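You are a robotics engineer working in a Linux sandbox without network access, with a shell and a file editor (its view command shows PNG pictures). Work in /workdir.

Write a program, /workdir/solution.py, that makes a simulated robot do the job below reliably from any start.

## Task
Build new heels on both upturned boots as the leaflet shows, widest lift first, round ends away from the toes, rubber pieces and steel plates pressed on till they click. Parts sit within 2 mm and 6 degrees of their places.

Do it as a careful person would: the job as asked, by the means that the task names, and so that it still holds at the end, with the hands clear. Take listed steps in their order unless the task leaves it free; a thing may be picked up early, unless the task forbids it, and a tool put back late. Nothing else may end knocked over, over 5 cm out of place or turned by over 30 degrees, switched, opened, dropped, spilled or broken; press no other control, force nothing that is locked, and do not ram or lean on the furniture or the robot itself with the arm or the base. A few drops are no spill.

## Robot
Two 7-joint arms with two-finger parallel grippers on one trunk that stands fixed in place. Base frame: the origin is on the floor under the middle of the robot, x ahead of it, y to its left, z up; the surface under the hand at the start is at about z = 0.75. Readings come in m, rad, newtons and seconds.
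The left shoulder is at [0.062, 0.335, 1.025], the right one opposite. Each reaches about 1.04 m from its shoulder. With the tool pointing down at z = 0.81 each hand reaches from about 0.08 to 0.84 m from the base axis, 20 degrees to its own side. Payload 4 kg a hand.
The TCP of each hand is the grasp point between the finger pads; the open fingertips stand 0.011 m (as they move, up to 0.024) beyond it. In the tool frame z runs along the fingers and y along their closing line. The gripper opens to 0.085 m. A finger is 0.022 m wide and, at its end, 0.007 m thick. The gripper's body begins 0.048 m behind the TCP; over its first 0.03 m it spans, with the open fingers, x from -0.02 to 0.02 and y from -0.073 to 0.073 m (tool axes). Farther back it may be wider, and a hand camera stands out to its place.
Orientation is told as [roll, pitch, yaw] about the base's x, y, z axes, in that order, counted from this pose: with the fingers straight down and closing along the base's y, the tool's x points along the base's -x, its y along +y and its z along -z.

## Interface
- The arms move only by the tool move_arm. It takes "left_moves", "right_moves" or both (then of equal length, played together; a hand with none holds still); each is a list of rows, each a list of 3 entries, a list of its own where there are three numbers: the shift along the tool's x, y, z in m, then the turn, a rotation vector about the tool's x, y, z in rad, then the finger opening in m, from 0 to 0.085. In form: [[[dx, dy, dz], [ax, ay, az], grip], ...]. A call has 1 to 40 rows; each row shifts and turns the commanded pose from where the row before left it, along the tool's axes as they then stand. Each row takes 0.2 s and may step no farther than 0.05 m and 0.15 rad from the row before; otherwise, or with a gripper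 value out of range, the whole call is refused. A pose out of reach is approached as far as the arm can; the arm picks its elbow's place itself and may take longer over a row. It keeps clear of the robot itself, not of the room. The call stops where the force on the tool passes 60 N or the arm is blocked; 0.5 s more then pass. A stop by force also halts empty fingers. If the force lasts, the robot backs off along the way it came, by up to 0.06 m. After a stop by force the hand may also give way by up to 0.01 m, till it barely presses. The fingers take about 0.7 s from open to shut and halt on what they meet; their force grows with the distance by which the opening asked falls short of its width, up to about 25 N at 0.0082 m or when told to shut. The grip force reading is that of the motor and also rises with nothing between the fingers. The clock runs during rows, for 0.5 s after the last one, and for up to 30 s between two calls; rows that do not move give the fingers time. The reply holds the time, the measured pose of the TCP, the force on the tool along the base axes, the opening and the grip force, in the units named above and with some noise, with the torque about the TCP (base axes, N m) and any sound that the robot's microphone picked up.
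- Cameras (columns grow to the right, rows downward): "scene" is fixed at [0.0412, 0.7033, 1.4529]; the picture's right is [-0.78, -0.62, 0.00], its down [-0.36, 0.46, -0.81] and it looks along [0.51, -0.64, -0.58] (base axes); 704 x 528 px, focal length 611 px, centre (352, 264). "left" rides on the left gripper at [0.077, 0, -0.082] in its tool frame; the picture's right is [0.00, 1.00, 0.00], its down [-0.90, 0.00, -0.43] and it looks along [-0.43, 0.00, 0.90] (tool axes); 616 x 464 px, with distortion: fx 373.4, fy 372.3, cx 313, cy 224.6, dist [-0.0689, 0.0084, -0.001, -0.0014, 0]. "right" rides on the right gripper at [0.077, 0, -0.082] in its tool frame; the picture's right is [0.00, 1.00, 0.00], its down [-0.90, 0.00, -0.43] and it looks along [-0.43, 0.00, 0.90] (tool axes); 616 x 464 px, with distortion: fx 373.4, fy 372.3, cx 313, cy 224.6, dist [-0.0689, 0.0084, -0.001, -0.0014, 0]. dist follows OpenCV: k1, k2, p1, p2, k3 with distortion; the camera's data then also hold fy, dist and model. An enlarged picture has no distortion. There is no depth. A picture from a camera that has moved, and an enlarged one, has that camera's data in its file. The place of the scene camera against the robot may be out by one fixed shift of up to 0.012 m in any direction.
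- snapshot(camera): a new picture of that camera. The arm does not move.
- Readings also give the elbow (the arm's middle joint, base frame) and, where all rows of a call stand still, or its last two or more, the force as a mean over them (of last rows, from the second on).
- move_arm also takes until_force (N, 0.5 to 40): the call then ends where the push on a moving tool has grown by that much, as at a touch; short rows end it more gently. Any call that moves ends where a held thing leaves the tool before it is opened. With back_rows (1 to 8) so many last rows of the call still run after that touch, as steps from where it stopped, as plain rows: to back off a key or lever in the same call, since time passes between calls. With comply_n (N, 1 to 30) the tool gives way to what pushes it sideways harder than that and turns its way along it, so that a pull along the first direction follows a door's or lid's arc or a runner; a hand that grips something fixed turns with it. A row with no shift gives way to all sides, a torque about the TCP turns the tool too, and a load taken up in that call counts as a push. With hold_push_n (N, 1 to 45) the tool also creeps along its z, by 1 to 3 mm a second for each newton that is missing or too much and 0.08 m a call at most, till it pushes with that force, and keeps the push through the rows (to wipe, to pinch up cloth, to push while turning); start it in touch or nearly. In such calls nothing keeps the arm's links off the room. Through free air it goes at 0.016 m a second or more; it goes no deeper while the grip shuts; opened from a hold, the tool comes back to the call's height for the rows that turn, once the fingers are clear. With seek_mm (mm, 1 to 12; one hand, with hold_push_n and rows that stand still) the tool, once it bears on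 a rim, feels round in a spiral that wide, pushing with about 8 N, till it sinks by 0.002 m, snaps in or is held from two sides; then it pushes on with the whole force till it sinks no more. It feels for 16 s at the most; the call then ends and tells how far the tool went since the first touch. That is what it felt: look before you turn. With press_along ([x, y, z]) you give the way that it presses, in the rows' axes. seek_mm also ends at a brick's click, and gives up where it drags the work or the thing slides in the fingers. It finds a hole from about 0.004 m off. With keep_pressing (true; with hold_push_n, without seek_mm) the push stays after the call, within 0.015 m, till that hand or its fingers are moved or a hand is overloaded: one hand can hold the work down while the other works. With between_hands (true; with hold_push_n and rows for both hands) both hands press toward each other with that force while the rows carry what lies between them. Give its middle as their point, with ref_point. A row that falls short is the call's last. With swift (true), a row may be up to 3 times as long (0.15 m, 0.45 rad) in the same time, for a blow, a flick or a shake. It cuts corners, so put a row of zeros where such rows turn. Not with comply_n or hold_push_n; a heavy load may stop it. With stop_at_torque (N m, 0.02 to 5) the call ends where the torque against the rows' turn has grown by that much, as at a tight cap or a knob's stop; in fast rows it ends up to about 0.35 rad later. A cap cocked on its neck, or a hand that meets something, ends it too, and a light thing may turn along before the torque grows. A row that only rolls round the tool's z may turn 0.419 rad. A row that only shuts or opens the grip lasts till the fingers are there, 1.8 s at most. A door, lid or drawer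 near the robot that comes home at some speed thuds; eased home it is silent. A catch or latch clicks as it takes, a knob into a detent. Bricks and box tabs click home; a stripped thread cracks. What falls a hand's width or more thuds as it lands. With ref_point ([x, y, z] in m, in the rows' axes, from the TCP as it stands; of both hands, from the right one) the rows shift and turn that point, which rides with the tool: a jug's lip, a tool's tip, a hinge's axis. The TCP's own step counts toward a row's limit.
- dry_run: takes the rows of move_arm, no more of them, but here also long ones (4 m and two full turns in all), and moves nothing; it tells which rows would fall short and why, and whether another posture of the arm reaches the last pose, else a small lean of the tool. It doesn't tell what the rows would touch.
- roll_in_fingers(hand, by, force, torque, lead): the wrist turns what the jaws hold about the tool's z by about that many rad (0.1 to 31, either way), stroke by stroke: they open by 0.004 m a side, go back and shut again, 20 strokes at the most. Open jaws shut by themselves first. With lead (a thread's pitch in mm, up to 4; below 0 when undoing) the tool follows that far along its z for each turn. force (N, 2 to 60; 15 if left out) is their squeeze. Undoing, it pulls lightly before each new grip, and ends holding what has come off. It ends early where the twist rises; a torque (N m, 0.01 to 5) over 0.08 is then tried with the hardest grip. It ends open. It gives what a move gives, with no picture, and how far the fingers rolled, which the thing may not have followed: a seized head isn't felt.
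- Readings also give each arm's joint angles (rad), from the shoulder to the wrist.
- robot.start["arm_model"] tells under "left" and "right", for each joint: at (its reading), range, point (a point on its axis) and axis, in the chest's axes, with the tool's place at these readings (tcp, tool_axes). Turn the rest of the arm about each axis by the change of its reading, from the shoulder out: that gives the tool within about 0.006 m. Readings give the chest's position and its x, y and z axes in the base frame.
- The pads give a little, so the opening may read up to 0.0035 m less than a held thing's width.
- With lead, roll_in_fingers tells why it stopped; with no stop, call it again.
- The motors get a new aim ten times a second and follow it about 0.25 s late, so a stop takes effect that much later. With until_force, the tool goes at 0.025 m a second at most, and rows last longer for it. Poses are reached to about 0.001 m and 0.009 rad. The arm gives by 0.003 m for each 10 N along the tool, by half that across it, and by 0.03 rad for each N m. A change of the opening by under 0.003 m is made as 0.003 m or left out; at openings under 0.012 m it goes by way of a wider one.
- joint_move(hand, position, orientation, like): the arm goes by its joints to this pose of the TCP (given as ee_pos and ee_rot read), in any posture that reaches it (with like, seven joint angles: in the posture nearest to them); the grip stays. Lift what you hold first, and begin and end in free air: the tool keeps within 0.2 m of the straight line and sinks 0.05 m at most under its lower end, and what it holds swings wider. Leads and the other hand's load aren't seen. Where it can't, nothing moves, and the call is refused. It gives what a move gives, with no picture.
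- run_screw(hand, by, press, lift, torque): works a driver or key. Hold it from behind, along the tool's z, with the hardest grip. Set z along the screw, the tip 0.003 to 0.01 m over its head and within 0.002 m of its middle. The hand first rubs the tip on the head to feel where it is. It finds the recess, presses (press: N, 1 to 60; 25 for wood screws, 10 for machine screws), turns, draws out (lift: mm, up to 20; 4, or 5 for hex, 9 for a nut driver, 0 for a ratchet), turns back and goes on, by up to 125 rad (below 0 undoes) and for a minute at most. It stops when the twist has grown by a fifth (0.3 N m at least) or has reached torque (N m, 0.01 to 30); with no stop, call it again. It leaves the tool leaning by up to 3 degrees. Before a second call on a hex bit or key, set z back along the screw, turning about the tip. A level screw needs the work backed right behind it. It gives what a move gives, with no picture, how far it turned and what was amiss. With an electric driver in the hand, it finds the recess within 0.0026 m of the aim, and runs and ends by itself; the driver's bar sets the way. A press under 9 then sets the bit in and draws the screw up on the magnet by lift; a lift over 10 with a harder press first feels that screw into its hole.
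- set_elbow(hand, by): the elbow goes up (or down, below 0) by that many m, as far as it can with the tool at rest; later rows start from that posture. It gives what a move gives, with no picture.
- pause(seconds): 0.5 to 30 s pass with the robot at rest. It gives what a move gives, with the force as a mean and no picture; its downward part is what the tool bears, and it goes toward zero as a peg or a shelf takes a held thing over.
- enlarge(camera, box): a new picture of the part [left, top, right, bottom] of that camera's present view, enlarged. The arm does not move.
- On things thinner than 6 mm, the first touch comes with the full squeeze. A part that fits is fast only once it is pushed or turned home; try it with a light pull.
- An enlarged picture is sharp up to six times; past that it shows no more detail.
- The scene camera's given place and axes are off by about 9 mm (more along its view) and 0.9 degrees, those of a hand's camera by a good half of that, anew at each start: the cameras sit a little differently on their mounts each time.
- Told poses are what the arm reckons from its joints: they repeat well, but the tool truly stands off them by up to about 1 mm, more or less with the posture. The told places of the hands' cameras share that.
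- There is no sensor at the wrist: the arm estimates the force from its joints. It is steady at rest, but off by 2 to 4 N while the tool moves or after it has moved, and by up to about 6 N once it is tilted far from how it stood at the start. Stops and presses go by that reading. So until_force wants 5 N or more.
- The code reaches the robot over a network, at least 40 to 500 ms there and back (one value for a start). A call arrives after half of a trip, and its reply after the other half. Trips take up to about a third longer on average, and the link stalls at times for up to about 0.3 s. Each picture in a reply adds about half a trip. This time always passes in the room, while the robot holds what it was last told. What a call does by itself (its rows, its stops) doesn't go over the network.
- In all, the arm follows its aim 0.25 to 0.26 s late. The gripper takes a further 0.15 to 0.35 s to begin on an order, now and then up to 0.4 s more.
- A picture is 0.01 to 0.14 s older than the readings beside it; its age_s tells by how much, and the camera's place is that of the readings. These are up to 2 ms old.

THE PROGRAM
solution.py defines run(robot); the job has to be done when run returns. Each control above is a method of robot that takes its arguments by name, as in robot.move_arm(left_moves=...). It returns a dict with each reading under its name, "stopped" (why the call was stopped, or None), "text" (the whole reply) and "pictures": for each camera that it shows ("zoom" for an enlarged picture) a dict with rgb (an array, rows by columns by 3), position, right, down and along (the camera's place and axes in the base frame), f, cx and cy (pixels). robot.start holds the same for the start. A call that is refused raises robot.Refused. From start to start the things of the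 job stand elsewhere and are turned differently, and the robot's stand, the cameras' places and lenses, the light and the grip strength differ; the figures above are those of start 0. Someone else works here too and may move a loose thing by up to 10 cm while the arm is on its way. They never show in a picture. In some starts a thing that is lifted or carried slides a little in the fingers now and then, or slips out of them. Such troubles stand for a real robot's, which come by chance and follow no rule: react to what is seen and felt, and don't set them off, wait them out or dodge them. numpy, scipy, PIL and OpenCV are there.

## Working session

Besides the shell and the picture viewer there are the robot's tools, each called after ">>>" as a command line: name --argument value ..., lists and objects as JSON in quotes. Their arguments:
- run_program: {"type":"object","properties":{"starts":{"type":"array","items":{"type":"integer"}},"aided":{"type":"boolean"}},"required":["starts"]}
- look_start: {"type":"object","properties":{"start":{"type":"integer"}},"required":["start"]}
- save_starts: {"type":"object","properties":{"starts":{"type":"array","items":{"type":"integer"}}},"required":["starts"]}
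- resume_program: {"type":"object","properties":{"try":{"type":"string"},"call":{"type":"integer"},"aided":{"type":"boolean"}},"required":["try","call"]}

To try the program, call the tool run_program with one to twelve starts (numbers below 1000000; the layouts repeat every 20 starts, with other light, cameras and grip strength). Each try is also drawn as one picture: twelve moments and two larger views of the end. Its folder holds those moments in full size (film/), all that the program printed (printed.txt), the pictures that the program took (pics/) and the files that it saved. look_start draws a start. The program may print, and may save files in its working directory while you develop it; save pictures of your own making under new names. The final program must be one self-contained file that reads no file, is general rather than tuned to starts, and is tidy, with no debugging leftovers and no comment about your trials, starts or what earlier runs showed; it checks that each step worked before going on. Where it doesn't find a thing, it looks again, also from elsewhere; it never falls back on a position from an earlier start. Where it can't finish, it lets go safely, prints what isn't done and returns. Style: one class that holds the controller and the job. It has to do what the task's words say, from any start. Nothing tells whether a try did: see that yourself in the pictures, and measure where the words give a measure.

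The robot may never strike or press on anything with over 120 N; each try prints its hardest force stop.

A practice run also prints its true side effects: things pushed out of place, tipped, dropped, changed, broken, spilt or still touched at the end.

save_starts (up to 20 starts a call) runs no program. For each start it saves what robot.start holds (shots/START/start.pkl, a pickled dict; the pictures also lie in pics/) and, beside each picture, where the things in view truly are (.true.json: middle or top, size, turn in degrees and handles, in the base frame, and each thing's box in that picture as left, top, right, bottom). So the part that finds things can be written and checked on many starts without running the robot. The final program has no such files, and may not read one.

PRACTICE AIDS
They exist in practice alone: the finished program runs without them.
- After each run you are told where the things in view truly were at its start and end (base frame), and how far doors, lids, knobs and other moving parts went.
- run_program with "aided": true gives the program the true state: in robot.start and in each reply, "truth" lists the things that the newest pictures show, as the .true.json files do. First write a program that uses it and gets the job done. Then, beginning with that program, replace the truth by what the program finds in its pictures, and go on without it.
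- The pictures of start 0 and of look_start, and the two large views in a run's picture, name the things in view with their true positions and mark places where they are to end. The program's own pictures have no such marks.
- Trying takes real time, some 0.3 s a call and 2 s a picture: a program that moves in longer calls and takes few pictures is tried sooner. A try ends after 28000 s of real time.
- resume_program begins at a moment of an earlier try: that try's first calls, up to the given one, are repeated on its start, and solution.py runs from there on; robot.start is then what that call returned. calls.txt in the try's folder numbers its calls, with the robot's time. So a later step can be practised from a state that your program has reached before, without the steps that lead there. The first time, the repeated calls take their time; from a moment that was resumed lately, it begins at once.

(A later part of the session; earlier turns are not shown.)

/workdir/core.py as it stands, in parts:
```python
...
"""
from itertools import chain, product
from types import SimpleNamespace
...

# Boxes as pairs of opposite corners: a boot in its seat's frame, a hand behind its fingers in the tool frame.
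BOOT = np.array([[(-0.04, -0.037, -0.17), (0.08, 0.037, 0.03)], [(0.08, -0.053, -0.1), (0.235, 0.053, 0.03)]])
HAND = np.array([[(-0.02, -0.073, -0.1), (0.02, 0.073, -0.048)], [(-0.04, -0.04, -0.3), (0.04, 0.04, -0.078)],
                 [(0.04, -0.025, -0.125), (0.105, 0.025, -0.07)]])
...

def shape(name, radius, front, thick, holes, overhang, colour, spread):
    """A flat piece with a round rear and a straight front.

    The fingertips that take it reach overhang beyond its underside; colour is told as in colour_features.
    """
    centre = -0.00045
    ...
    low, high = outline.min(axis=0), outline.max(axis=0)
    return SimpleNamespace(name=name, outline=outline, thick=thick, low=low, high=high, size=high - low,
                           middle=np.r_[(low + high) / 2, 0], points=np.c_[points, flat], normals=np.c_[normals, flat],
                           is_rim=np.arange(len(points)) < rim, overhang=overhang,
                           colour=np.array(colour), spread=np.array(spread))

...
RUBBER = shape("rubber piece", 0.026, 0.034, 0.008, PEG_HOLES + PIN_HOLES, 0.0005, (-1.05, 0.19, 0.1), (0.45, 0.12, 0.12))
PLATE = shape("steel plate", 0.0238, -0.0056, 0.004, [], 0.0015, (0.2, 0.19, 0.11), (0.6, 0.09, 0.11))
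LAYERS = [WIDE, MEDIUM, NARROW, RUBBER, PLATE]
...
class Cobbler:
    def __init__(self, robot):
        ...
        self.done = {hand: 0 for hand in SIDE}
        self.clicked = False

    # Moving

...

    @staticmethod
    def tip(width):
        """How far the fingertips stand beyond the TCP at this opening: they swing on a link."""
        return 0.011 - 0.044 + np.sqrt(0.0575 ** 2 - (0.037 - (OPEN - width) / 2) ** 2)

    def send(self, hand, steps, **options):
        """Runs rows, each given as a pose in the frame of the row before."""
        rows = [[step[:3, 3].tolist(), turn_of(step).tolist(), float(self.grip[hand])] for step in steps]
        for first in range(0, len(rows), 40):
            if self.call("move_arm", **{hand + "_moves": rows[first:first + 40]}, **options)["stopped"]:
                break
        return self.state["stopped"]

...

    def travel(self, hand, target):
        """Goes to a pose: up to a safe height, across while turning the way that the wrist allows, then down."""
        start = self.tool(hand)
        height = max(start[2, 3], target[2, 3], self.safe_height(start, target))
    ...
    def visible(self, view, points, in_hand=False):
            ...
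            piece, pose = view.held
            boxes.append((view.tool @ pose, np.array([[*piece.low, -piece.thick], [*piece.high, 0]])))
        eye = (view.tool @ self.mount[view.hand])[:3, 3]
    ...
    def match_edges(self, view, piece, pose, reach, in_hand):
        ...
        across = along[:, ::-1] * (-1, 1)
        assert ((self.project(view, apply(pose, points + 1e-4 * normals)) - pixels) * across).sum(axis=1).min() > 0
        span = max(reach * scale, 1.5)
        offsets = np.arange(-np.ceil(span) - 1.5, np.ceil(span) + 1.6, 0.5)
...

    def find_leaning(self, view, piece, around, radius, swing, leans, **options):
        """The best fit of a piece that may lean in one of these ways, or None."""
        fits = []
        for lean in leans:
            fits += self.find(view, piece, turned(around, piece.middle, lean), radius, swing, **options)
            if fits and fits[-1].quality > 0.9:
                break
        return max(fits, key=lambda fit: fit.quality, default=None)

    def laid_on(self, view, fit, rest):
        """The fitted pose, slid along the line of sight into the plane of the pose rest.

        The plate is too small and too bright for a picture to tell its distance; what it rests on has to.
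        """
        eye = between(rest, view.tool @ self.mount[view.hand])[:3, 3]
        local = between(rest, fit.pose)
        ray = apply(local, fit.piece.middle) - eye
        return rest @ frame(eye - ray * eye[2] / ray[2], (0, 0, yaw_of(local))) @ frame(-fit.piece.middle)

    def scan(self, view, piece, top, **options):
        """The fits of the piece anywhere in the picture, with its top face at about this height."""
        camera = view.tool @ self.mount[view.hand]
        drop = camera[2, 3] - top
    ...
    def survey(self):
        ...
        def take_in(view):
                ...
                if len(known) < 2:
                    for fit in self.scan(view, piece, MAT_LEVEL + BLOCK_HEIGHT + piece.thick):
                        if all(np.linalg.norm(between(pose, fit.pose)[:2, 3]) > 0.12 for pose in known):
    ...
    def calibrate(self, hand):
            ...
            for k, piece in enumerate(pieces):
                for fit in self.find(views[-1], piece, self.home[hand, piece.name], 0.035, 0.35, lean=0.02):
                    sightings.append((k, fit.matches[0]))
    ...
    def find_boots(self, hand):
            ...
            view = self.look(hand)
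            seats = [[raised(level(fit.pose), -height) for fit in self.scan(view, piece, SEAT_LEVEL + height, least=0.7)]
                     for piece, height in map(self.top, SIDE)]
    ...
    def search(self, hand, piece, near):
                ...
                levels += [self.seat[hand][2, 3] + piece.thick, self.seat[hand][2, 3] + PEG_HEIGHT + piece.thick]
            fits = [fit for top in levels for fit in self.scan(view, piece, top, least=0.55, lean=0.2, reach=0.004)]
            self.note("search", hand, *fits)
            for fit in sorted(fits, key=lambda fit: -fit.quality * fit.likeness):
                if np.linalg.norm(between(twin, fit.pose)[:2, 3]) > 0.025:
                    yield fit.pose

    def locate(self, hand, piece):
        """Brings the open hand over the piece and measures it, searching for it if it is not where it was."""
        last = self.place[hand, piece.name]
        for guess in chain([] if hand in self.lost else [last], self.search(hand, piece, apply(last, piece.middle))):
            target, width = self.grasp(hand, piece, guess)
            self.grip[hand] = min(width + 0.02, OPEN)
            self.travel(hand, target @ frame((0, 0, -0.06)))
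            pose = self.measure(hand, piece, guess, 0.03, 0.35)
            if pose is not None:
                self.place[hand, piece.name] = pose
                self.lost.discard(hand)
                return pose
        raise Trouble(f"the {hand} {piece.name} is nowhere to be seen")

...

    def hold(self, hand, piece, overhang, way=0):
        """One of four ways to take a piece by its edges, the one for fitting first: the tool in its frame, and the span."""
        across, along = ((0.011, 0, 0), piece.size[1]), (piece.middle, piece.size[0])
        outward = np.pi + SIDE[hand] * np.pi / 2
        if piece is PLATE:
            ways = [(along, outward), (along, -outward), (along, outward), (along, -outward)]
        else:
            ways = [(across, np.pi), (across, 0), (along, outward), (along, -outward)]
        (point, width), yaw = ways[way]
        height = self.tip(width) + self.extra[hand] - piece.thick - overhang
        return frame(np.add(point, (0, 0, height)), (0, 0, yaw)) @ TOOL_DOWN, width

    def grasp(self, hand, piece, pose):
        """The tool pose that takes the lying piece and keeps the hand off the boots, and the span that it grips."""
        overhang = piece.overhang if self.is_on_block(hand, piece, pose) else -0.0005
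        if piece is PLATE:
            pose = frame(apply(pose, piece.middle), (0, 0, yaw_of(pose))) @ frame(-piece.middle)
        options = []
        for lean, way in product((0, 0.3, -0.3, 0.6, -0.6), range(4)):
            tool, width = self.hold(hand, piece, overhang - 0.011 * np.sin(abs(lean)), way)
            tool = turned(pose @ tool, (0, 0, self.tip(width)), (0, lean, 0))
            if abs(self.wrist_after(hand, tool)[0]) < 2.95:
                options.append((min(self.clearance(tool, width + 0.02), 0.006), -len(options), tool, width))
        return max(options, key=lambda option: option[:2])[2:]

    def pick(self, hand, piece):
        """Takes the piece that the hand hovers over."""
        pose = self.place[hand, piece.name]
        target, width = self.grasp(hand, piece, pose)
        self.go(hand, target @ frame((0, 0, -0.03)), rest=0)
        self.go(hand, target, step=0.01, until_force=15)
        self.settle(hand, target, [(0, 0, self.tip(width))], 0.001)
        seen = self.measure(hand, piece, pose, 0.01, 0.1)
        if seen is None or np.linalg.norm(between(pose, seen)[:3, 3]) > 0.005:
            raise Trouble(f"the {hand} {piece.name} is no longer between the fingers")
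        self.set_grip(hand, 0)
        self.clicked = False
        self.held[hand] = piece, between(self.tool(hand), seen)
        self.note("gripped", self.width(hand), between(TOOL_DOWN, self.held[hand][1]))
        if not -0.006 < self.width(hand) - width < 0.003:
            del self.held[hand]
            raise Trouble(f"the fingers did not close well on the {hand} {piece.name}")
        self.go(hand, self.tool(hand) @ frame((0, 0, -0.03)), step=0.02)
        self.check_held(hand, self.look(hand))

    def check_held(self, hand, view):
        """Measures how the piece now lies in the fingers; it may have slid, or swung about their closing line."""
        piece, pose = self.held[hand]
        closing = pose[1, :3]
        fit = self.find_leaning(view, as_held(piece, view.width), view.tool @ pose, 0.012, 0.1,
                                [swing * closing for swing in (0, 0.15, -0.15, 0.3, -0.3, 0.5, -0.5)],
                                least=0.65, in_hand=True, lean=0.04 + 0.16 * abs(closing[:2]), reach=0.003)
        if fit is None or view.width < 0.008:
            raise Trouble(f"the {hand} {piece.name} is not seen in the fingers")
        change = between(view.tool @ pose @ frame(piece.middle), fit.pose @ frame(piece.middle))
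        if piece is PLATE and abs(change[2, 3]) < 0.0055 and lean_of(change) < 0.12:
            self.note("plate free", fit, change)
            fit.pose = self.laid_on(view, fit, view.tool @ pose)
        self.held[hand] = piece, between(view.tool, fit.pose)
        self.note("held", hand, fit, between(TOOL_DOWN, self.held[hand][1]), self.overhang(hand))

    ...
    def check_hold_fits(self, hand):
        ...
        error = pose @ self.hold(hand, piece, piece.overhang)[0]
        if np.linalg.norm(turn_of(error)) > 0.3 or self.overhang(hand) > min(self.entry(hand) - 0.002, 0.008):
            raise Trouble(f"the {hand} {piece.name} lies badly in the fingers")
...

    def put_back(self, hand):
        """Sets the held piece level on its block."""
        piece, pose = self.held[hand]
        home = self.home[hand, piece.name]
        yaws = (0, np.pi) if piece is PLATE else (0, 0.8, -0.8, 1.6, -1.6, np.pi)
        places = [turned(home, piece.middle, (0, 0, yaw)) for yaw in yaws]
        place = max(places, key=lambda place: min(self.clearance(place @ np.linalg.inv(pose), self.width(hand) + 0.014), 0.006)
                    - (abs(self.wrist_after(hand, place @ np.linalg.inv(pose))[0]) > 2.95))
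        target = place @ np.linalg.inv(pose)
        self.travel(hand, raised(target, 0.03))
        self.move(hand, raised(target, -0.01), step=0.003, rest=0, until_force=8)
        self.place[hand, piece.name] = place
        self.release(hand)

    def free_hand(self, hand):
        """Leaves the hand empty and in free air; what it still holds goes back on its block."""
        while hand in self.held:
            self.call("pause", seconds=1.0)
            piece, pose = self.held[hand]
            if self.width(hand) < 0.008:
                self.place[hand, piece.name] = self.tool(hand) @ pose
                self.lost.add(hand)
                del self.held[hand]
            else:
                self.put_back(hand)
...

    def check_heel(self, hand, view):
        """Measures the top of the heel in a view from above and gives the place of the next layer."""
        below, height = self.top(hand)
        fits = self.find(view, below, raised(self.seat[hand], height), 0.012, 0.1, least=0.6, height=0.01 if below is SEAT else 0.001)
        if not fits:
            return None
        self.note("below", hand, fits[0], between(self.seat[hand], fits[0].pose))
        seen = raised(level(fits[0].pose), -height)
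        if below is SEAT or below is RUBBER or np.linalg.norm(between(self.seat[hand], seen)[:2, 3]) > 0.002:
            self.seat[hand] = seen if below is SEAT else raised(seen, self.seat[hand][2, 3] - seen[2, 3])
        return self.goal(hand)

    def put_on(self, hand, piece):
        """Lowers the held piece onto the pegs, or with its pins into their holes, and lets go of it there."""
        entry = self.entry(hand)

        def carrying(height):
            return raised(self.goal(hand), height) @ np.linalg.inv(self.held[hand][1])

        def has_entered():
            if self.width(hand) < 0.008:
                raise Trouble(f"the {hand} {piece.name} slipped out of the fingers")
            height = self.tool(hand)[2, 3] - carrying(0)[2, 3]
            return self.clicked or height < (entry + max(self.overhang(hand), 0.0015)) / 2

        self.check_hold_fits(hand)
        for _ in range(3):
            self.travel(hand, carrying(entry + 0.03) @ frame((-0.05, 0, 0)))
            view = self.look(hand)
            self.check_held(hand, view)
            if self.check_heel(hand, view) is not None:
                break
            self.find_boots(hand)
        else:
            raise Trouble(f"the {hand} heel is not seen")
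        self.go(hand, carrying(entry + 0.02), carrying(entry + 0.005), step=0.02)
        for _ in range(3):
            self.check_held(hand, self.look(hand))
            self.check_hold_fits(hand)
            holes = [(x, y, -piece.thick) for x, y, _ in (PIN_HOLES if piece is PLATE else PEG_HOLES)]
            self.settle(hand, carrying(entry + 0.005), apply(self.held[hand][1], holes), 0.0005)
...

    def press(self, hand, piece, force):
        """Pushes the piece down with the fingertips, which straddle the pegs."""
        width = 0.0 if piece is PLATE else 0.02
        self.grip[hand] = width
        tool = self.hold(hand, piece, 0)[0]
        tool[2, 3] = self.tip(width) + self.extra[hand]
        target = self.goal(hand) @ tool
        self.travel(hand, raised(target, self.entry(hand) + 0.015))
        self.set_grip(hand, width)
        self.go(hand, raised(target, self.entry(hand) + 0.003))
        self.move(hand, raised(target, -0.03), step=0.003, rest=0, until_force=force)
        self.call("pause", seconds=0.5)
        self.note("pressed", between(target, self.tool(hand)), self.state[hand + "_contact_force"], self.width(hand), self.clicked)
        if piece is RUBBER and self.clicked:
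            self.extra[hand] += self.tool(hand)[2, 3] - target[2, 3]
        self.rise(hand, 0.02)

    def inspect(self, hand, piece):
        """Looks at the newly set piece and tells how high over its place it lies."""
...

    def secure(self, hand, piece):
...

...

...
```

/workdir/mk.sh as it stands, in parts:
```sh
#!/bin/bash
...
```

View /workdir/v/a.jpg

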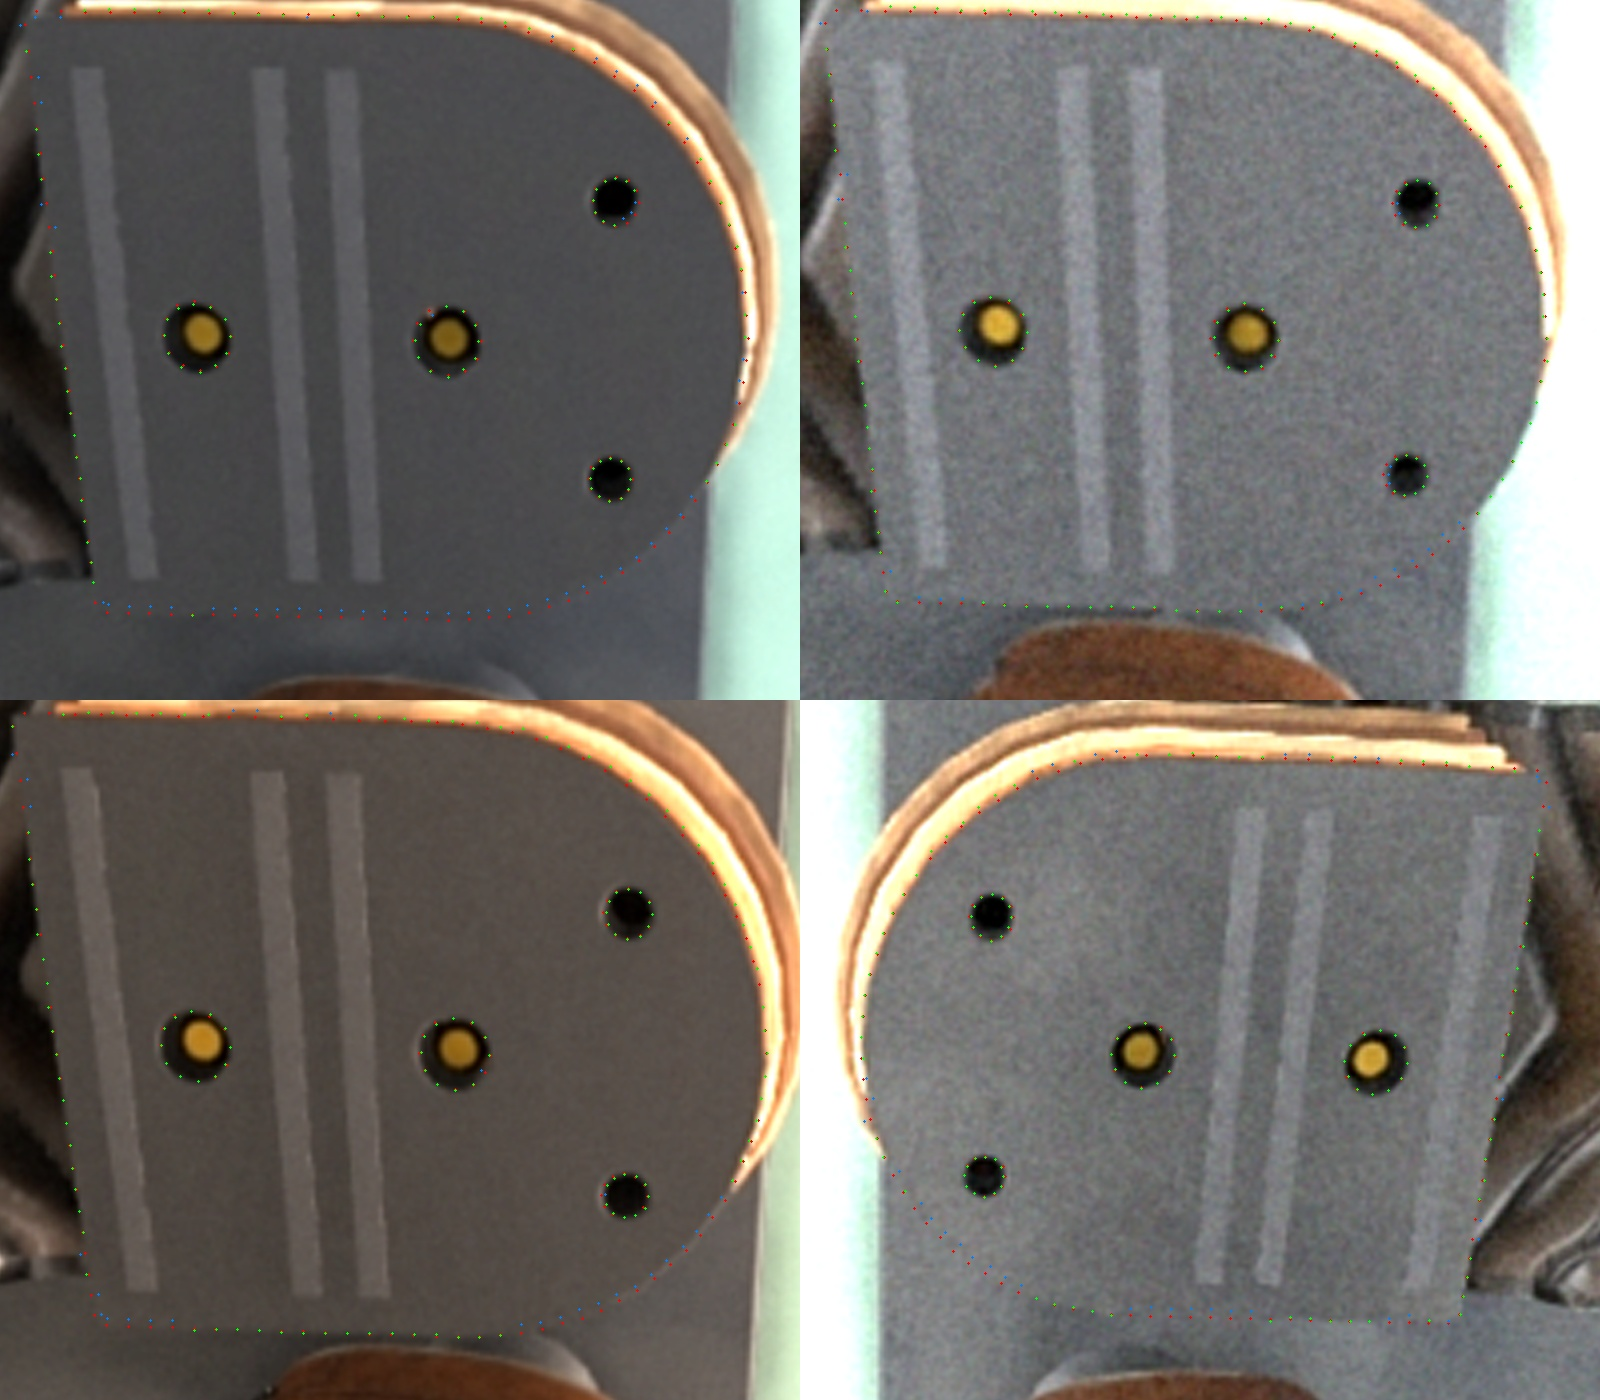

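```bash
cd /workdir && python3 - <<'E'
exec(open('rp.py').read())
from tr import truth
print([t for t in truth(1) if 'stand' in t['name'] or 'boot' in t['name'] or 'board' in t['name']])
ims=[]
for run,i,z in (('13.8',325,0.769),('13.5',281,0.769),('13.8',292,0.769)):
    L,c=setup(run); v=at(L,c,i); s=c.seat['left']
    xs=np.arange(0.25,-0.2,-0.001); ys=np.arange(0.3,-0.3,-0.001)
    g=np.stack([*np.meshgrid(xs,ys,indexing='ij'),np.full((len(xs),len(ys)),z-s[2,3])],-1).reshape(-1,3)
    px=c.project(v,apply(s,g)).reshape(len(xs),-1,2).astype(np.float32)
    im=cv2.cvtColor(cv2.remap(v.rgb,px,None,cv2.INTER_LINEAR).astype(np.uint8),cv2.COLOR_RGB2BGR)
    for k in range(0,600,50): cv2.line(im,(k,0),(k,450),(255,255,0) if k!=300 else (0,0,255),1)
    for k in range(0,450,50): cv2.line(im,(0,k),(600,k),(255,255,0) if k!=250 else (0,0,255),1)
    ims.append(im)
cv2.imwrite('v/a.jpg',np.hstack(ims))
E
```

```text
[{'name': 'boot last stand', 'centre': [0.662, 0.015, 0.853], 'size': [0.23, 0.263, 0.188], 'yaw': -90.0, 'tilt': 0, 'foot_top_z': [0.759, 0.947], 'box': [322, 210, 602, 478]}, {'name': 'heeling board', 'centre': [0.595, 0.015, 0.759], 'size': [0.66, 0.42, 0.019], 'yaw': -90.0, 'tilt': 0, 'foot_top_z': [0.75, 0.769], 'box': [104, 69, 640, 382]}]
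```

View /workdir/v/a.jpg

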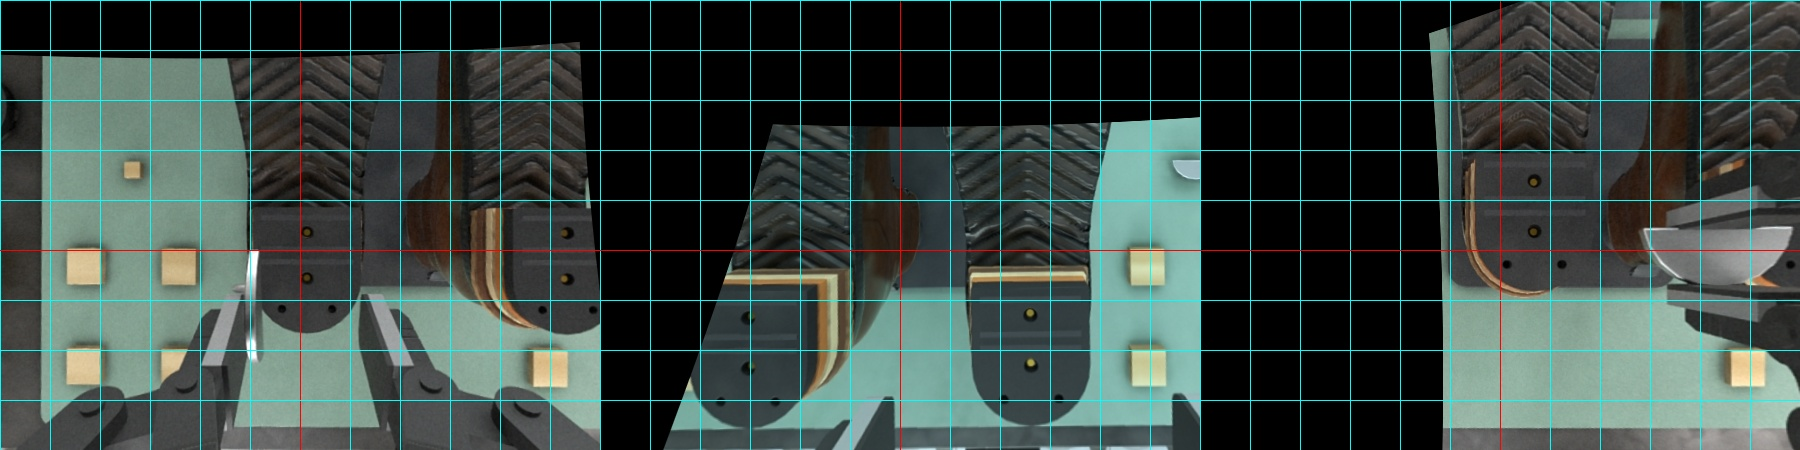

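```bash
cd /workdir && python3 - <<'E'
s=open('core.py').read()
def rep(a,b,n=1):
    global s
    assert s.count(a)==n,(s.count(a),a)
    s=s.replace(a,b)
def method(name,new):
    """replace a whole method"""
    global s
    i=s.index('    def %s(self'%name)
    import re
    m=re.search(r'\n\n(    def |    # |    @|\ndef )',s[i:])
    s=s[:i]+new.strip('\n')+s[i+m.start():] if new else s[:i]+s[i+m.start()+2:]
rep("""        assert ((self.project(view, apply(pose, points + 1e-4 * normals)) - pixels) * across).sum(axis=1).min() > 0
""","")
rep("""# Boxes as pairs of opposite corners: a boot in its seat's frame, a hand behind its fingers in the tool frame.
BOOT = np.array([[(-0.04, -0.037, -0.17), (0.08, 0.037, 0.03)], [(0.08, -0.053, -0.1), (0.235, 0.053, 0.03)]])
""","""# Boxes as pairs of opposite corners: a boot and its half of the stand in the seat's frame, and a hand behind its
# fingers in the tool frame.
BOOT = np.array([[(-0.04, -0.037, -0.17), (0.08, 0.037, 0.0)], [(0.04, -0.04, -0.1), (0.08, 0.04, 0.01)],
                 [(0.08, -0.053, -0.1), (0.235, 0.053, 0.03)], [(-0.038, -0.054, -0.17), (0.21, 0.054, -0.152)]])
""")
rep('''def shape(name, radius, front, thick, holes, overhang, colour, spread):
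    """A flat piece with a round rear and a straight front.

    The fingertips that take it reach overhang beyond its underside; colour is told as in colour_features.
    """''','''def shape(name, radius, front, thick, holes, overhang, colour, spread, least=0.6):
    """A flat piece with a round rear and a straight front.

    The fingertips that take it reach overhang beyond its underside; colour is told as in colour_features; least is
    the share of its edges that a picture has to show.
    """''')
rep("""                           is_rim=np.arange(len(points)) < rim, overhang=overhang,
""","""                           box=np.array([[*low, -thick], [*high, 0]]),
                           is_rim=np.arange(len(points)) < rim, overhang=overhang, least=least,
""")
rep("outline=outline, thick=thick, low=low, high=high, size=high - low,","outline=outline, thick=thick, size=high - low,")
rep("np.array([[*piece.low, -piece.thick], [*piece.high, 0]])","piece.box")
rep("[], 0.0015, (0.2, 0.19, 0.11), (0.6, 0.09, 0.11))","[], 0.001, (0.2, 0.19, 0.11), (0.6, 0.09, 0.11), 0.75)")
rep("""        self.clicked = False

    # Moving""","""        self.misses = 0                             # failed grasps in a row
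        self.clicked = False

    # Moving""")
rep('''    def travel(self, hand, target):
        """Goes to a pose: up to a safe height, across while turning the way that the wrist allows, then down."""
''','''    def unwind(self, hand):
        """Brings an arm whose shoulder has twisted toward its limits back to the posture with the elbow on top."""
        if abs(self.state[hand + "_joint angles"][2]) < 0.9:
            return
        self.rise(hand, max(BENCH + 0.32 - self.tool(hand)[2, 3], 0))
        pose = self.tool(hand) @ TOOL_DOWN
        x, y, _ = pose[:3, 3] - self.robot.start["arm_model"][hand]["point"][1]
        inward = np.arctan2(-SIDE[hand] * y, x)
        like = [inward, 0.3, 0, 1.6, 0, 1.2, wrap(2.3 + inward - SIDE[hand] * yaw_of(pose))]
        self.note("unwinding", hand, self.state[hand + "_joint angles"], like)
        with suppress(self.robot.Refused):
            self.call("joint_move", hand=hand, position=self.state[hand + "_ee_pos"],
                      orientation=self.state[hand + "_ee_rot"], like=[float(angle) for angle in like])
        self.note("unwound", hand, self.state[hand + "_joint angles"], self.state["text"][-300:])

    def travel(self, hand, target):
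        """Goes to a pose: up to a safe height, across while turning the way that the wrist allows, then down."""
        self.unwind(hand)
''')
rep("from itertools import","from contextlib import suppress\nfrom itertools import")
method('clearance','''
    def obstacles(self, hand, piece):
        """The boxes that a hand at work on this piece keeps off, each with its pose."""
        boxes = [(seat, box) for seat in self.seat.values() for box in BOOT]
        boxes.append((frame((0, 0, self.block_level(hand) - BLOCK_HEIGHT)), np.array([(-2, -2, -1), (2, 2, 0)])))
        for side, part in product(SIDE, LAYERS):
            half = 0.0075 if part is PLATE else 0.017
            block = part.middle + [(-half, -half, -part.thick - BLOCK_HEIGHT), (half, half, -part.thick)]
            boxes.append((self.home[side, part.name], block))
            if side != hand or part is not piece:
                boxes.append((self.place[side, part.name], part.box))
        return boxes

    def clearance(self, hand, piece, pose, width):
        """How far a hand in this pose, with this opening, stays from all but the piece."""
        finger = np.array([(-0.011, width / 2, -0.048), (0.011, width / 2 + 0.008, self.tip(width))])
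        shares = np.array(list(product(np.linspace(0, 1, 5), repeat=3)))
        points = np.concatenate([low + shares * (high - low) for low, high in [*HAND, finger, finger * (1, -1, 1)]])
        gaps = []
        for place, (low, high) in self.obstacles(hand, piece):
            local = apply(between(place, pose), points)
            gaps.append(np.maximum(low - local, local - high).max(axis=1).min())
        return min(gaps)
''')
method('find','''
    @staticmethod
    def sound(fits, strict=0.0):
        """The fits that can be trusted, the best first."""
        good = [f for f in fits if f and f.seen > 0.6 and f.quality > f.piece.least + strict and f.likeness > 0.25]
        return sorted(good, key=lambda fit: -fit.quality * fit.seen)

    def find(self, view, piece, around, radius, swing=np.pi, count=1, strict=0.0, in_hand=False, **freedom):
        """The sound fits of the piece near a pose, the best first."""
        guesses = self.candidates(view, piece, around, radius, swing, count + 1, in_hand)
        return self.sound([self.fit([view], piece, guess, in_hand=in_hand, **freedom) for guess in guesses], strict)[:count]
''')
method('find_leaning','''
    def find_leaning(self, view, piece, around, radius, swing, leans, **options):
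        """The sound fits of a piece that may lean in one of these ways, the best first."""
        fits = []
        for lean in leans:
            fits += self.find(view, piece, turned(around, piece.middle, lean), radius, swing, **options)
            if fits and fits[-1].quality > 0.9:
                break
        return sorted(fits, key=lambda fit: -fit.quality)
''')
rep("self.scan(view, piece, MAT_LEVEL + BLOCK_HEIGHT + piece.thick):","self.scan(view, piece, MAT_LEVEL + BLOCK_HEIGHT + piece.thick, strict=0.12):")
rep("self.home[hand, piece.name], 0.035, 0.35, lean=0.02):","self.home[hand, piece.name], 0.035, 0.35, strict=0.15, lean=0.02):")
rep("SEAT_LEVEL + height, least=0.7)]","SEAT_LEVEL + height)]")
method('measure','''
    def measure(self, hand, piece, guess):
        """Looks at a lying piece from close by, from two places if it is off its block; gives its pose or None."""
        target, width = self.grasp(hand, piece, guess)
        self.grip[hand] = min(width + 0.02, OPEN)
        hover = target @ frame((0, 0, -0.06))
        self.travel(hand, hover)
        views = [self.look(hand)]
        fits = self.find(views[0], piece, level(guess), 0.03, 0.35, strict=-0.1)
        self.note("measured", hand, *fits)
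        if fits and fits[0].quality > 0.8 and self.is_on_block(hand, piece, fits[0].pose):
            return self.laid_on(views[0], fits[0], self.home[hand, piece.name])
        asides = [hover @ frame(shift) for shift in [(-0.045, 0, 0), (0, 0.05, 0), (0, -0.05, 0), (-0.07, 0, -0.2)]]
        self.travel(hand, max(asides, key=lambda pose: min(self.clearance(hand, piece, pose, self.grip[hand]), 0.005)))
        views.append(self.look(hand))
        fits = self.sound([self.fit(views, piece, level(pose), reach=0.003) for pose in [guess] + [f.pose for f in fits]])
        self.note("joint", hand, *fits)
        quality = fits[0].quality if fits else 0
        if quality < 0.85:
            leans = [size * np.array([np.cos(a), np.sin(a), 0]) for size in (0.25, 0.55) for a in np.arange(8) * np.pi / 4]
            rough = self.find_leaning(views[0], piece, level(guess), 0.03, 0.35, leans, strict=-0.1, lean=0.15, reach=0.003)
            leaning = self.sound([self.fit(views, piece, fit.pose, lean=0.15, reach=0.003) for fit in rough[:4]])
            self.note("leaning", hand, *leaning)
            if leaning and leaning[0].quality > quality + 0.08:
                fits = leaning
        return fits[0].pose if fits else None
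''')
rep("least=0.55, lean=0.2, reach=0.004)]","strict=-0.12, lean=0.2, reach=0.004)]")
rep("""                if np.linalg.norm(between(twin, fit.pose)[:2, 3]) > 0.025:
                    yield fit.pose
""","""                ahead, aside, _ = between(self.seat[hand], fit.pose)[:3, 3]
                on_bench = -0.19 < ahead < 0.25 and -0.2 < SIDE[hand] * aside < 0.36
                if on_bench and np.linalg.norm(between(twin, fit.pose)[:2, 3]) > 0.025:
                    yield fit.pose
""")
method('locate','''
    def locate(self, hand, piece):
        """Brings the open hand over the piece and measures it, searching for it if it is not where it was."""
        last = self.place[hand, piece.name]
        for guess in chain([] if hand in self.lost else [last], self.search(hand, piece, apply(last, piece.middle))):
            pose = self.measure(hand, piece, guess)
            if pose is not None:
                self.note("located", between(self.goal(hand), pose))
                self.place[hand, piece.name] = pose
                self.lost.discard(hand)
                return pose
        raise Trouble(f"the {hand} {piece.name} is nowhere to be seen")
''')
method('hold','''
    def hold(self, hand, piece, overhang, way=0):
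        """One of four ways to take a piece by its edges, the one for fitting first: the tool in its frame, and the span."""
        outward = np.pi + SIDE[hand] * np.pi / 2
        middle = (piece.box[1, 0] if piece is PLATE else 0.011, 0, 0)
        across = [(middle, piece.size[1], yaw) for yaw in (np.pi, 0)]
        along = [(piece.middle, piece.size[0], yaw) for yaw in (outward, -outward)]
        point, width, yaw = (along + across if piece is PLATE else across + along)[way]
        height = self.tip(width) + self.extra[hand] - piece.thick - overhang
        return frame(np.add(point, (0, 0, height)), (0, 0, yaw)) @ TOOL_DOWN, width
''')
method('grasp','''
    def grasp(self, hand, piece, pose):
        """The tool pose that takes the lying piece and keeps off all else, and the span that it grips."""
        overhang = piece.overhang if self.is_on_block(hand, piece, pose) else -0.0005
        options = []
        for lean, way in product((0, 0.3, -0.3, 0.6, -0.6), np.roll(range(4), -self.misses)):
            tool, width = self.hold(hand, piece, overhang, way)
            tool = pose @ tool
            upright = np.arctan2(-tool[2, 0], -tool[2, 2])
            tool = turned(tool, (0, 0, self.tip(width)), (0, upright + lean, 0)) @ frame((0, 0, -0.006 * abs(lean)))
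            if abs(self.wrist_after(hand, tool)[0]) < 2.95:
                room = min(self.clearance(hand, piece, tool, width + 0.02), 0.001)
                options.append((room - 0.05 * max(abs(tool[2, 1]) - 0.2, 0), -len(options), tool, width))
        return max(options, key=lambda option: option[:2])[2:]
''')
method('pick','''
    def pick(self, hand, piece):
        """Takes the piece that the hand has just located."""
        pose = self.place[hand, piece.name]
        target, width = self.grasp(hand, piece, pose)
        self.grip[hand] = min(width + 0.02, OPEN)
        self.misses += 1
        if np.linalg.norm(between(target, self.tool(hand))[:2, 3]) > 0.035:
            self.travel(hand, target @ frame((0, 0, -0.06)))
        self.go(hand, target @ frame((0, 0, -0.03)), rest=0)
        if self.move(hand, target, step=0.01, until_force=15):
            short = -between(target, self.tool(hand))[2, 3]
            if short > 0.003:
                raise Trouble(f"something is in the way of the fingers at the {hand} {piece.name}")
            target = target @ frame((0, 0, -max(short, 0) - 0.002))
        self.settle(hand, target, [(0, 0, self.tip(width))], 0.001)
        view = self.look(hand)
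        fits = self.find(view, piece, pose, 0.01, 0.1, strict=-0.1)
        seen = self.laid_on(view, fits[0], pose) if fits else None
        self.note("before grip", *fits, fits and between(pose, seen))
        if seen is None or np.linalg.norm(between(pose, seen)[:3, 3]) > 0.005:
            raise Trouble(f"the {hand} {piece.name} is no longer between the fingers")
        self.set_grip(hand, 0)
        self.note("gripped", self.width(hand), between(self.tool(hand) @ TOOL_DOWN, seen))
        if not -0.006 < self.width(hand) - width < 0.003:
            raise Trouble(f"the fingers did not close well on the {hand} {piece.name}")
        self.held[hand] = piece, between(self.tool(hand), seen)
        self.misses, self.clicked = 0, False
        self.go(hand, self.tool(hand) @ frame((0, 0, -0.03)), step=0.02)
        self.check_held(hand, self.look(hand))
''')
method('check_held','''
    def check_held(self, hand, view):
        """Measures how the piece now lies in the fingers and tells how far it has slid; it may also have swung."""
        piece, pose = self.held[hand]
        closing = pose[1, :3]
        fits = self.find_leaning(view, as_held(piece, view.width), view.tool @ pose, 0.012, 0.1,
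                                 [swing * closing for swing in (0, 0.15, -0.15, 0.3, -0.3, 0.5, -0.5)],
                                 strict=-0.05, in_hand=True, lean=0.04 + 0.16 * abs(closing[:2]), reach=0.003)
        if not fits or view.width < 0.008:
            raise Trouble(f"the {hand} {piece.name} is not seen in the fingers")
        seen = self.laid_on(view, fits[0], view.tool @ pose) if piece is PLATE else fits[0].pose
        self.held[hand] = piece, between(view.tool, seen)
        self.note("held", hand, fits[0], between(TOOL_DOWN, self.held[hand][1]), self.overhang(hand))
        return np.linalg.norm(apply(seen, piece.middle) - apply(view.tool @ pose, piece.middle))
''')
method('laid_on','''
    def laid_on(self, view, fit, rest):
        """The fitted pose, slid along the line of sight into the plane of the pose rest; a slight lean is dropped.

        One picture tells little of the distance, least of all for the small, bright plate.
        """
        middle = fit.piece.middle
        eye = between(rest, view.tool @ self.mount[view.hand])[:3, 3]
        local = between(rest, fit.pose)
        ray = apply(local, middle) - eye
        turn = turn_of(local if lean_of(local) > 0.12 else level(local))
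        return rest @ frame(eye - ray * eye[2] / ray[2], turn) @ frame(-middle)
''')
rep("self.overhang(hand) > min(self.entry(hand) - 0.002, 0.008):","self.overhang(hand) > min(self.entry(hand) - 0.0018, 0.008):")
method('put_back','''
    def put_back(self, hand):
        """Sets the held piece level on its block."""
        piece = self.held[hand][0]

        def carrying(place, height):
            return raised(place, height) @ np.linalg.inv(self.held[hand][1])

        def room(place):
            tool = carrying(place, 0)
            return (min(self.clearance(hand, piece, tool, self.width(hand) + 0.014), 0.001)
                    - (abs(self.wrist_after(hand, tool)[0]) > 2.95))

        yaws = (0, np.pi) if piece is PLATE else (0, 0.8, -0.8, 1.6, -1.6, np.pi)
        place = max((turned(self.home[hand, piece.name], piece.middle, (0, 0, yaw)) for yaw in yaws), key=room)
        self.travel(hand, carrying(place, 0.02))
        with suppress(Trouble):
            self.check_held(hand, self.look(hand))
        self.settle(hand, carrying(place, 0.012), [apply(self.held[hand][1], piece.middle)], 0.001)
        self.move(hand, carrying(place, -0.01), step=0.003, rest=0, until_force=8)
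        self.note("put back", between(place, self.tool(hand) @ self.held[hand][1]))
        self.place[hand, piece.name] = place
        self.release(hand)
''')
rep("0.012, 0.1, least=0.6, height=0.01 if below is SEAT else 0.001)","0.012, 0.1, strict=-0.1,\n                         height=0.01 if below is SEAT else 0.001)")
method('check_heel','''
    def check_heel(self, hand, view):
        """Measures the top of the heel in a view from above and tells whether it was found."""
        below, height = self.top(hand)
        fits = self.find(view, below, raised(self.seat[hand], height), 0.012, 0.1, strict=-0.1,
                         height=0.01 if below is SEAT else 0.001)
        if fits:
            self.note("below", hand, fits[0], between(self.seat[hand], fits[0].pose))
            seen = raised(level(fits[0].pose), -height)
            if below is SEAT:
                self.seat[hand] = seen
            elif below is RUBBER or np.linalg.norm(between(self.seat[hand], seen)[:2, 3]) > 0.002:
                self.seat[hand] = raised(seen, self.seat[hand][2, 3] - seen[2, 3])
        return bool(fits)

    def carrying(self, hand, place, height):
        """The tool pose that has the held piece this high over a place."""
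        return raised(place, height) @ np.linalg.inv(self.held[hand][1])

    def feel_pins(self, hand):
        """Sets the plate's pins down beside their holes, to feel how high it sits in the fingers."""
        piece, pose = self.held[hand]
        beside = self.carrying(hand, self.goal(hand) @ frame((0.005, 0, 0)), PIN_LENGTH)
        self.go(hand, raised(beside, 0.005))
        if not self.move(hand, raised(beside, -0.011), step=0.002, rest=0, until_force=10):
            raise Trouble(f"the {hand} {piece.name} meets no heel")
        ray = apply(pose, piece.middle) - self.mount[hand][:3, 3]
        self.note("felt", self.tool(hand)[2, 3] - beside[2, 3], self.state[hand + "_contact_force"])
        self.held[hand] = piece, frame(ray / ray[2] * (self.tool(hand)[2, 3] - beside[2, 3])) @ pose
        self.rise(hand, 0.005)

    def aim(self, hand, piece):
        """Brings the piece, as it now lies in the fingers, just over the pegs or the holes."""
        height = self.entry(hand) + 0.005
        for look in range(4):
            self.go(hand, self.carrying(hand, self.goal(hand), height), step=0.02)
            slid = self.check_held(hand, self.look(hand))
            self.check_hold_fits(hand)
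            if piece is not PLATE or (look and slid < 0.0008):
                break
            self.feel_pins(hand)
        holes = [(x, y, -piece.thick) for x, y, _ in (PIN_HOLES if piece is PLATE else PEG_HOLES)]
        self.settle(hand, self.carrying(hand, self.goal(hand), height), apply(self.held[hand][1], holes), 0.0005)
        self.note("aimed", between(self.goal(hand), self.tool(hand) @ self.held[hand][1]))

    def has_entered(self, hand, piece):
        """Whether the lowered piece has sunk onto the pegs or into the holes."""
        height = self.tool(hand)[2, 3] - self.carrying(hand, self.goal(hand), 0)[2, 3]
        if self.width(hand) < 0.008:
            raise Trouble(f"the {hand} {piece.name} slipped out of the fingers")
        if height < -0.004:
            raise Trouble(f"the {hand} {piece.name} meets no heel")
        return self.clicked or height < (self.entry(hand) + max(self.overhang(hand), 0.0015)) / 2
''')
method('put_on','''
    def put_on(self, hand, piece):
        """Lowers the held piece onto the pegs, or with its pins into their holes, and lets go of it there."""
        self.check_hold_fits(hand)
        for _ in range(3):
            self.travel(hand, self.carrying(hand, self.goal(hand), self.entry(hand) + 0.03) @ frame((-0.05, 0, 0)))
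            view = self.look(hand)
            self.check_held(hand, view)
            if self.check_heel(hand, view):
                break
            self.find_boots(hand)
        else:
            raise Trouble(f"the {hand} heel is not seen")
        self.go(hand, self.carrying(hand, self.goal(hand), self.entry(hand) + 0.02), rest=0)
        for _ in range(3):
            self.aim(hand, piece)
            self.move(hand, self.carrying(hand, self.goal(hand), -0.007), step=0.002, rest=0, until_force=10)
            self.note("lowered", between(self.goal(hand), self.tool(hand) @ self.held[hand][1]), self.state[hand + "_contact_force"], self.clicked)
            if not self.has_entered(hand, piece):
                self.send(hand, [np.eye(4)] * 3, hold_push_n=30 if piece.name in SNAP_FITS else 12, seek_mm=4)
                self.note("sought", between(self.goal(hand), self.tool(hand) @ self.held[hand][1]), self.state["stopped"], self.clicked)
            if self.has_entered(hand, piece):
                self.place[hand, piece.name] = self.goal(hand)
                self.release(hand)
                return
            self.rise(hand, 0.005)
        raise Trouble(f"the {hand} {piece.name} does not go on")
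''')
rep('''        def carrying(place, height):
            return raised(place, height) @ np.linalg.inv(self.held[hand][1])

''','')
rep("carrying(place, ","self.carrying(hand, place, ",4)
method('press','''
    def press(self, hand, piece, force):
        """Pushes the piece down with the fingertips, which straddle the pegs; tells how high over its place it lies."""
        width = 0.0 if piece is PLATE else 0.02
        self.grip[hand] = width
        tool = self.hold(hand, piece, 0)[0]
        tool[2, 3] = self.tip(width) + self.extra[hand]
        target = self.goal(hand) @ tool
        self.travel(hand, raised(target, self.entry(hand) + 0.015))
        self.set_grip(hand, width)
        self.go(hand, raised(target, self.entry(hand) + 0.003))
        self.move(hand, raised(target, -0.02), step=0.003, rest=0, until_force=force)
        self.call("pause", seconds=0.5)
        self.note("pressed", between(target, self.tool(hand)), self.state[hand + "_contact_force"], self.width(hand), self.clicked)
        gap = self.tool(hand)[2, 3] - target[2, 3]
        self.rise(hand, self.entry(hand) + 0.015)
        return gap
''')
method('inspect','')
method('secure','''
    def secure(self, hand, piece):
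        """Presses the piece on till it lies on the layer below and, if it is a snap fit, has clicked."""
        snaps = piece.name in SNAP_FITS
        for force in (32, 40, 45) if snaps else (20, 32):
            gap = self.press(hand, piece, force)
            if abs(gap) < 0.003 and (self.clicked or not snaps):
                self.extra[hand] += gap / 2
                return
        raise Trouble(f"the {hand} {piece.name} does not go home")
''')
method('add_layer','''
    def add_layer(self, hand, piece):
        """Fits one piece; after each mishap it finds the piece anew and goes on from how it lies."""
        self.misses, self.clicked, troubled = 0, False, False
        for _ in range(12):
            try:
                if troubled:
                    self.free_hand(hand)
                    troubled = False
                if self.is_on_heel(hand, self.locate(hand, piece)):
                    self.secure(hand, piece)
                    self.done[hand] += 1
                    return
                self.pick(hand, piece)
                self.put_on(hand, piece)
            except (Trouble, self.robot.Refused) as trouble:
                print(f"Trying again: {trouble}.")
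                self.note("TROUBLE", trouble)
                troubled = True
        raise Trouble(f"the {hand} {piece.name} could not be fitted")
''')
open('core.py','w').write(s)
E
./mk.sh && python3 -m pyflakes core.py; grep -n "least\b" core.py; wc -l core.py
```

```text
80:def shape(name, radius, front, thick, holes, overhang, colour, spread, least=0.6):
83:    The fingertips that take it reach overhang beyond its underside; colour is told as in colour_features; least is
110:                           is_rim=np.arange(len(points)) < rim, overhang=overhang, least=least,
500:        good = [f for f in fits if f and f.seen > 0.6 and f.quality > f.piece.least + strict and f.likeness > 0.25]
520:        One picture tells little of the distance, least of all for the small, bright plate.
1009 core.py
python3.13: No module named pyflakes
```

```bash
cd /workdir && python3 - <<'E'
exec(open('rp.py').read())
import time
L,c=setup('13.8')
for ck,pieces in ((sorted(int(p.split('ck')[-1][:-4]) for p in __import__('glob').glob('runs/013_start8/ck*.pkl'))[0],LAYERS),(278,[PLATE])):
  vars(c).update(pickle.load(open('runs/013_start8/ck%d.pkl'%ck,'rb'))); c.state=L[ck][2] if 'left_ee_pos' in L[ck][2] else L[ck-1][2]
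  for h in SIDE:
    for p in pieces:
        t0=time.time(); t,w=c.grasp(h,p,c.home[h,p.name]); print(h,p.name,_fmt(between(c.home[h,p.name],t@TOOL_DOWN)),w,'%.4f'%c.clearance(h,p,t,w+.02),'%.2fs'%(time.time()-t0))
    p=LAYERS[c.done[h]]; t,w=c.grasp(h,p,c.goal(h)); print(' on heel',p.name,_fmt(between(c.goal(h),t@TOOL_DOWN)),w,'%.4f'%c.clearance(h,p,t,w+.02))
    hover=t@frame((0,0,-.06)); print([round(c.clearance(h,p,hover@frame(s),w+.02),3) for s in [(-0.045, 0, 0), (0, 0.05, 0), (0, -0.05, 0), (-0.07, 0, -0.2)]])
vars(c).update(pickle.load(open('runs/013_start8/ck309.pkl','rb')))
vs=[at(L,c,304),at(L,c,307)]; g=c.goal('left')
t0=time.time()
print([_fmt(f) for f in c.sound([c.fit(vs,PLATE,g,reach=0.003)],-1)])
leans = [size * np.array([np.cos(a), np.sin(a), 0]) for size in (0.25, 0.55) for a in np.arange(8) * np.pi / 4]
rough=c.find_leaning(vs[0],PLATE,g,0.03,0.35,leans,strict=-0.1,lean=.15,reach=.003)
for f in rough[:4]:
    j=c.fit(vs,PLATE,f.pose,lean=.15,reach=.003); print(_fmt(f),'->',_fmt(j),_fmt(between(g,j.pose)),'front bottom',_fmt(apply(between(g,j.pose),(-.0056,0,-.004))*1000))
print(time.time()-t0)
t,w=c.grasp('left',PLATE,j.pose); print(_fmt(between(g,t@TOOL_DOWN)),w,c.clearance('left',PLATE,t,w+.02))
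print([t for t in L[304][2]['truth'] if 'steel' in t['name']])
L,c=setup('13.5'); ims=[]
for i,p in pics(L):
    if 34<i<46:
        v=at(L,c,i); print(i,[_fmt(f) for f in c.scan(v,SEAT,SEAT_LEVEL,strict=-0.2)])
E
python3 lg.py 13.5 34:46
```

```text
left wide lift <11.0 -0.0 9.3 | 0.0 0.0 180.0> 0.059 0.0118 0.04s
left medium lift <11.0 0.0 9.9 | 0.0 0.0 180.0> 0.056 0.0118 0.03s
left narrow lift <11.0 0.0 10.5 | 0.0 0.0 180.0> 0.053 0.0103 0.03s
left rubber piece <11.0 0.0 12.2 | 0.0 0.0 180.0> 0.052 0.0145 0.03s
left steel plate <-14.9 0.0 19.4 | 0.0 0.0 -90.0> 0.018650000000000003 0.0106 0.03s
 on heel wide lift <11.0 0.0 13.8 | 0.0 0.0 180.0> 0.059 0.0064
[np.float64(0.063), np.float64(0.055), np.float64(0.056), np.float64(0.235)]
right wide lift <11.0 0.0 9.3 | 0.0 0.0 180.0> 0.059 0.0117 0.03s
right medium lift <11.0 0.0 9.9 | 0.0 0.0 180.0> 0.056 0.0113 0.03s
right narrow lift <11.0 0.0 10.5 | 0.0 0.0 180.0> 0.053 0.0112 0.03s
right rubber piece <11.0 0.0 12.2 | 0.0 0.0 180.0> 0.052 0.0147 0.03s
right steel plate <-14.9 0.0 19.4 | 0.0 0.0 90.0> 0.018650000000000003 0.0106 0.03s
 on heel wide lift <11.0 0.0 13.8 | 0.0 0.0 180.0> 0.059 0.0064
[np.float64(0.062), np.float64(0.056), np.float64(0.056), np.float64(0.236)]
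left steel plate <-14.9 0.0 18.7 | 0.0 0.0 -90.0> 0.018650000000000003 0.0099 0.03s
 on heel steel plate <-14.9 0.0 20.2 | 0.0 0.0 -90.0> 0.018650000000000003 0.0014
[np.float64(0.061), np.float64(0.057), np.float64(0.061), np.float64(0.257)]
right steel plate <-14.9 0.0 19.6 | 0.0 0.0 90.0> 0.018650000000000003 0.0108 0.03s
 on heel steel plate <-14.9 0.0 21.1 | 0.0 0.0 90.0> 0.018650000000000003 0.0023
[np.float64(0.062), np.float64(0.062), np.float64(0.058), np.float64(0.258)]
['steel plate q0.30 s1.00 c0.92 <566.8 80.5 961.1 | -0.0 -0.0 0.8>']
steel plate q0.94 s1.00 c0.92 <567.4 81.7 949.9 | 0.1 31.6 0.9> -> steel plate q0.70 s1.00 c0.92 <566.7 82.1 950.0 | 1.3 34.6 1.7> <1.9 3.4 -3.8 | 1.3 34.6 1.0> front bottom [-5.03 3.40 -3.96]
steel plate q0.83 s1.00 c0.92 <568.2 80.3 949.6 | -2.1 15.5 0.0> -> steel plate q0.50 s1.00 c0.92 <567.5 81.7 950.4 | 1.1 18.0 1.4> <2.7 3.1 -3.5 | 1.1 18.0 0.7> front bottom [-3.89 3.08 -5.55]
steel plate q0.83 s1.00 c0.92 <568.6 78.9 947.7 | -6.3 12.1 -1.2> -> steel plate q0.53 s1.00 c0.92 <567.7 81.6 950.7 | -1.5 16.4 0.8> <2.8 3.0 -3.2 | -1.5 16.4 0.2> front bottom [-3.65 2.84 -5.42]
steel plate q0.81 s1.00 c0.92 <568.2 80.7 950.3 | 0.2 15.3 0.9> -> steel plate q0.52 s1.00 c0.92 <567.5 81.8 950.5 | 2.4 18.1 1.8> <2.6 3.1 -3.3 | 2.4 18.1 1.2> front bottom [-3.92 3.17 -5.35]
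0.6990351676940918
<-4.0 2.3 16.2 | -2.2 0.0 -179.6> 0.04647224978414538 0.00434209056594952
[{'name': 'steel heel plate', 'centre': [0.553, 0.081, 0.954], 'size': [0.046, 0.019, 0.009], 'yaw': -90.0, 'tilt': 32, 'foot_top_z': [0.945, 0.963]}, {'name': 'steel heel plate', 'centre': [0.646, -0.217, 0.768], 'size': [0.046, 0.019, 0.009], 'yaw': -90.0, 'tilt': 0, 'foot_top_z': [0.764, 0.773]}]
37 ['heel seat q0.98 s1.00 c0.95 <566.6 77.1 924.7 | 0.0 0.0 -0.6>', 'heel seat q0.62 s1.00 c0.98 <601.6 76.4 923.9 | -0.0 0.0 179.7>']
40 ['heel seat q0.97 s0.70 c0.93 <565.6 76.5 922.8 | -0.0 -0.0 -1.1>', 'heel seat q0.91 s0.62 c0.97 <595.8 75.9 922.7 | 0.0 0.0 179.7>']
43 ['heel seat q1.00 s0.94 c0.97 <565.9 76.5 923.7 | 0.0 -0.0 -0.5>', 'heel seat q0.75 s1.00 c0.95 <601.2 76.1 923.6 | -0.0 0.0 179.9>']
```

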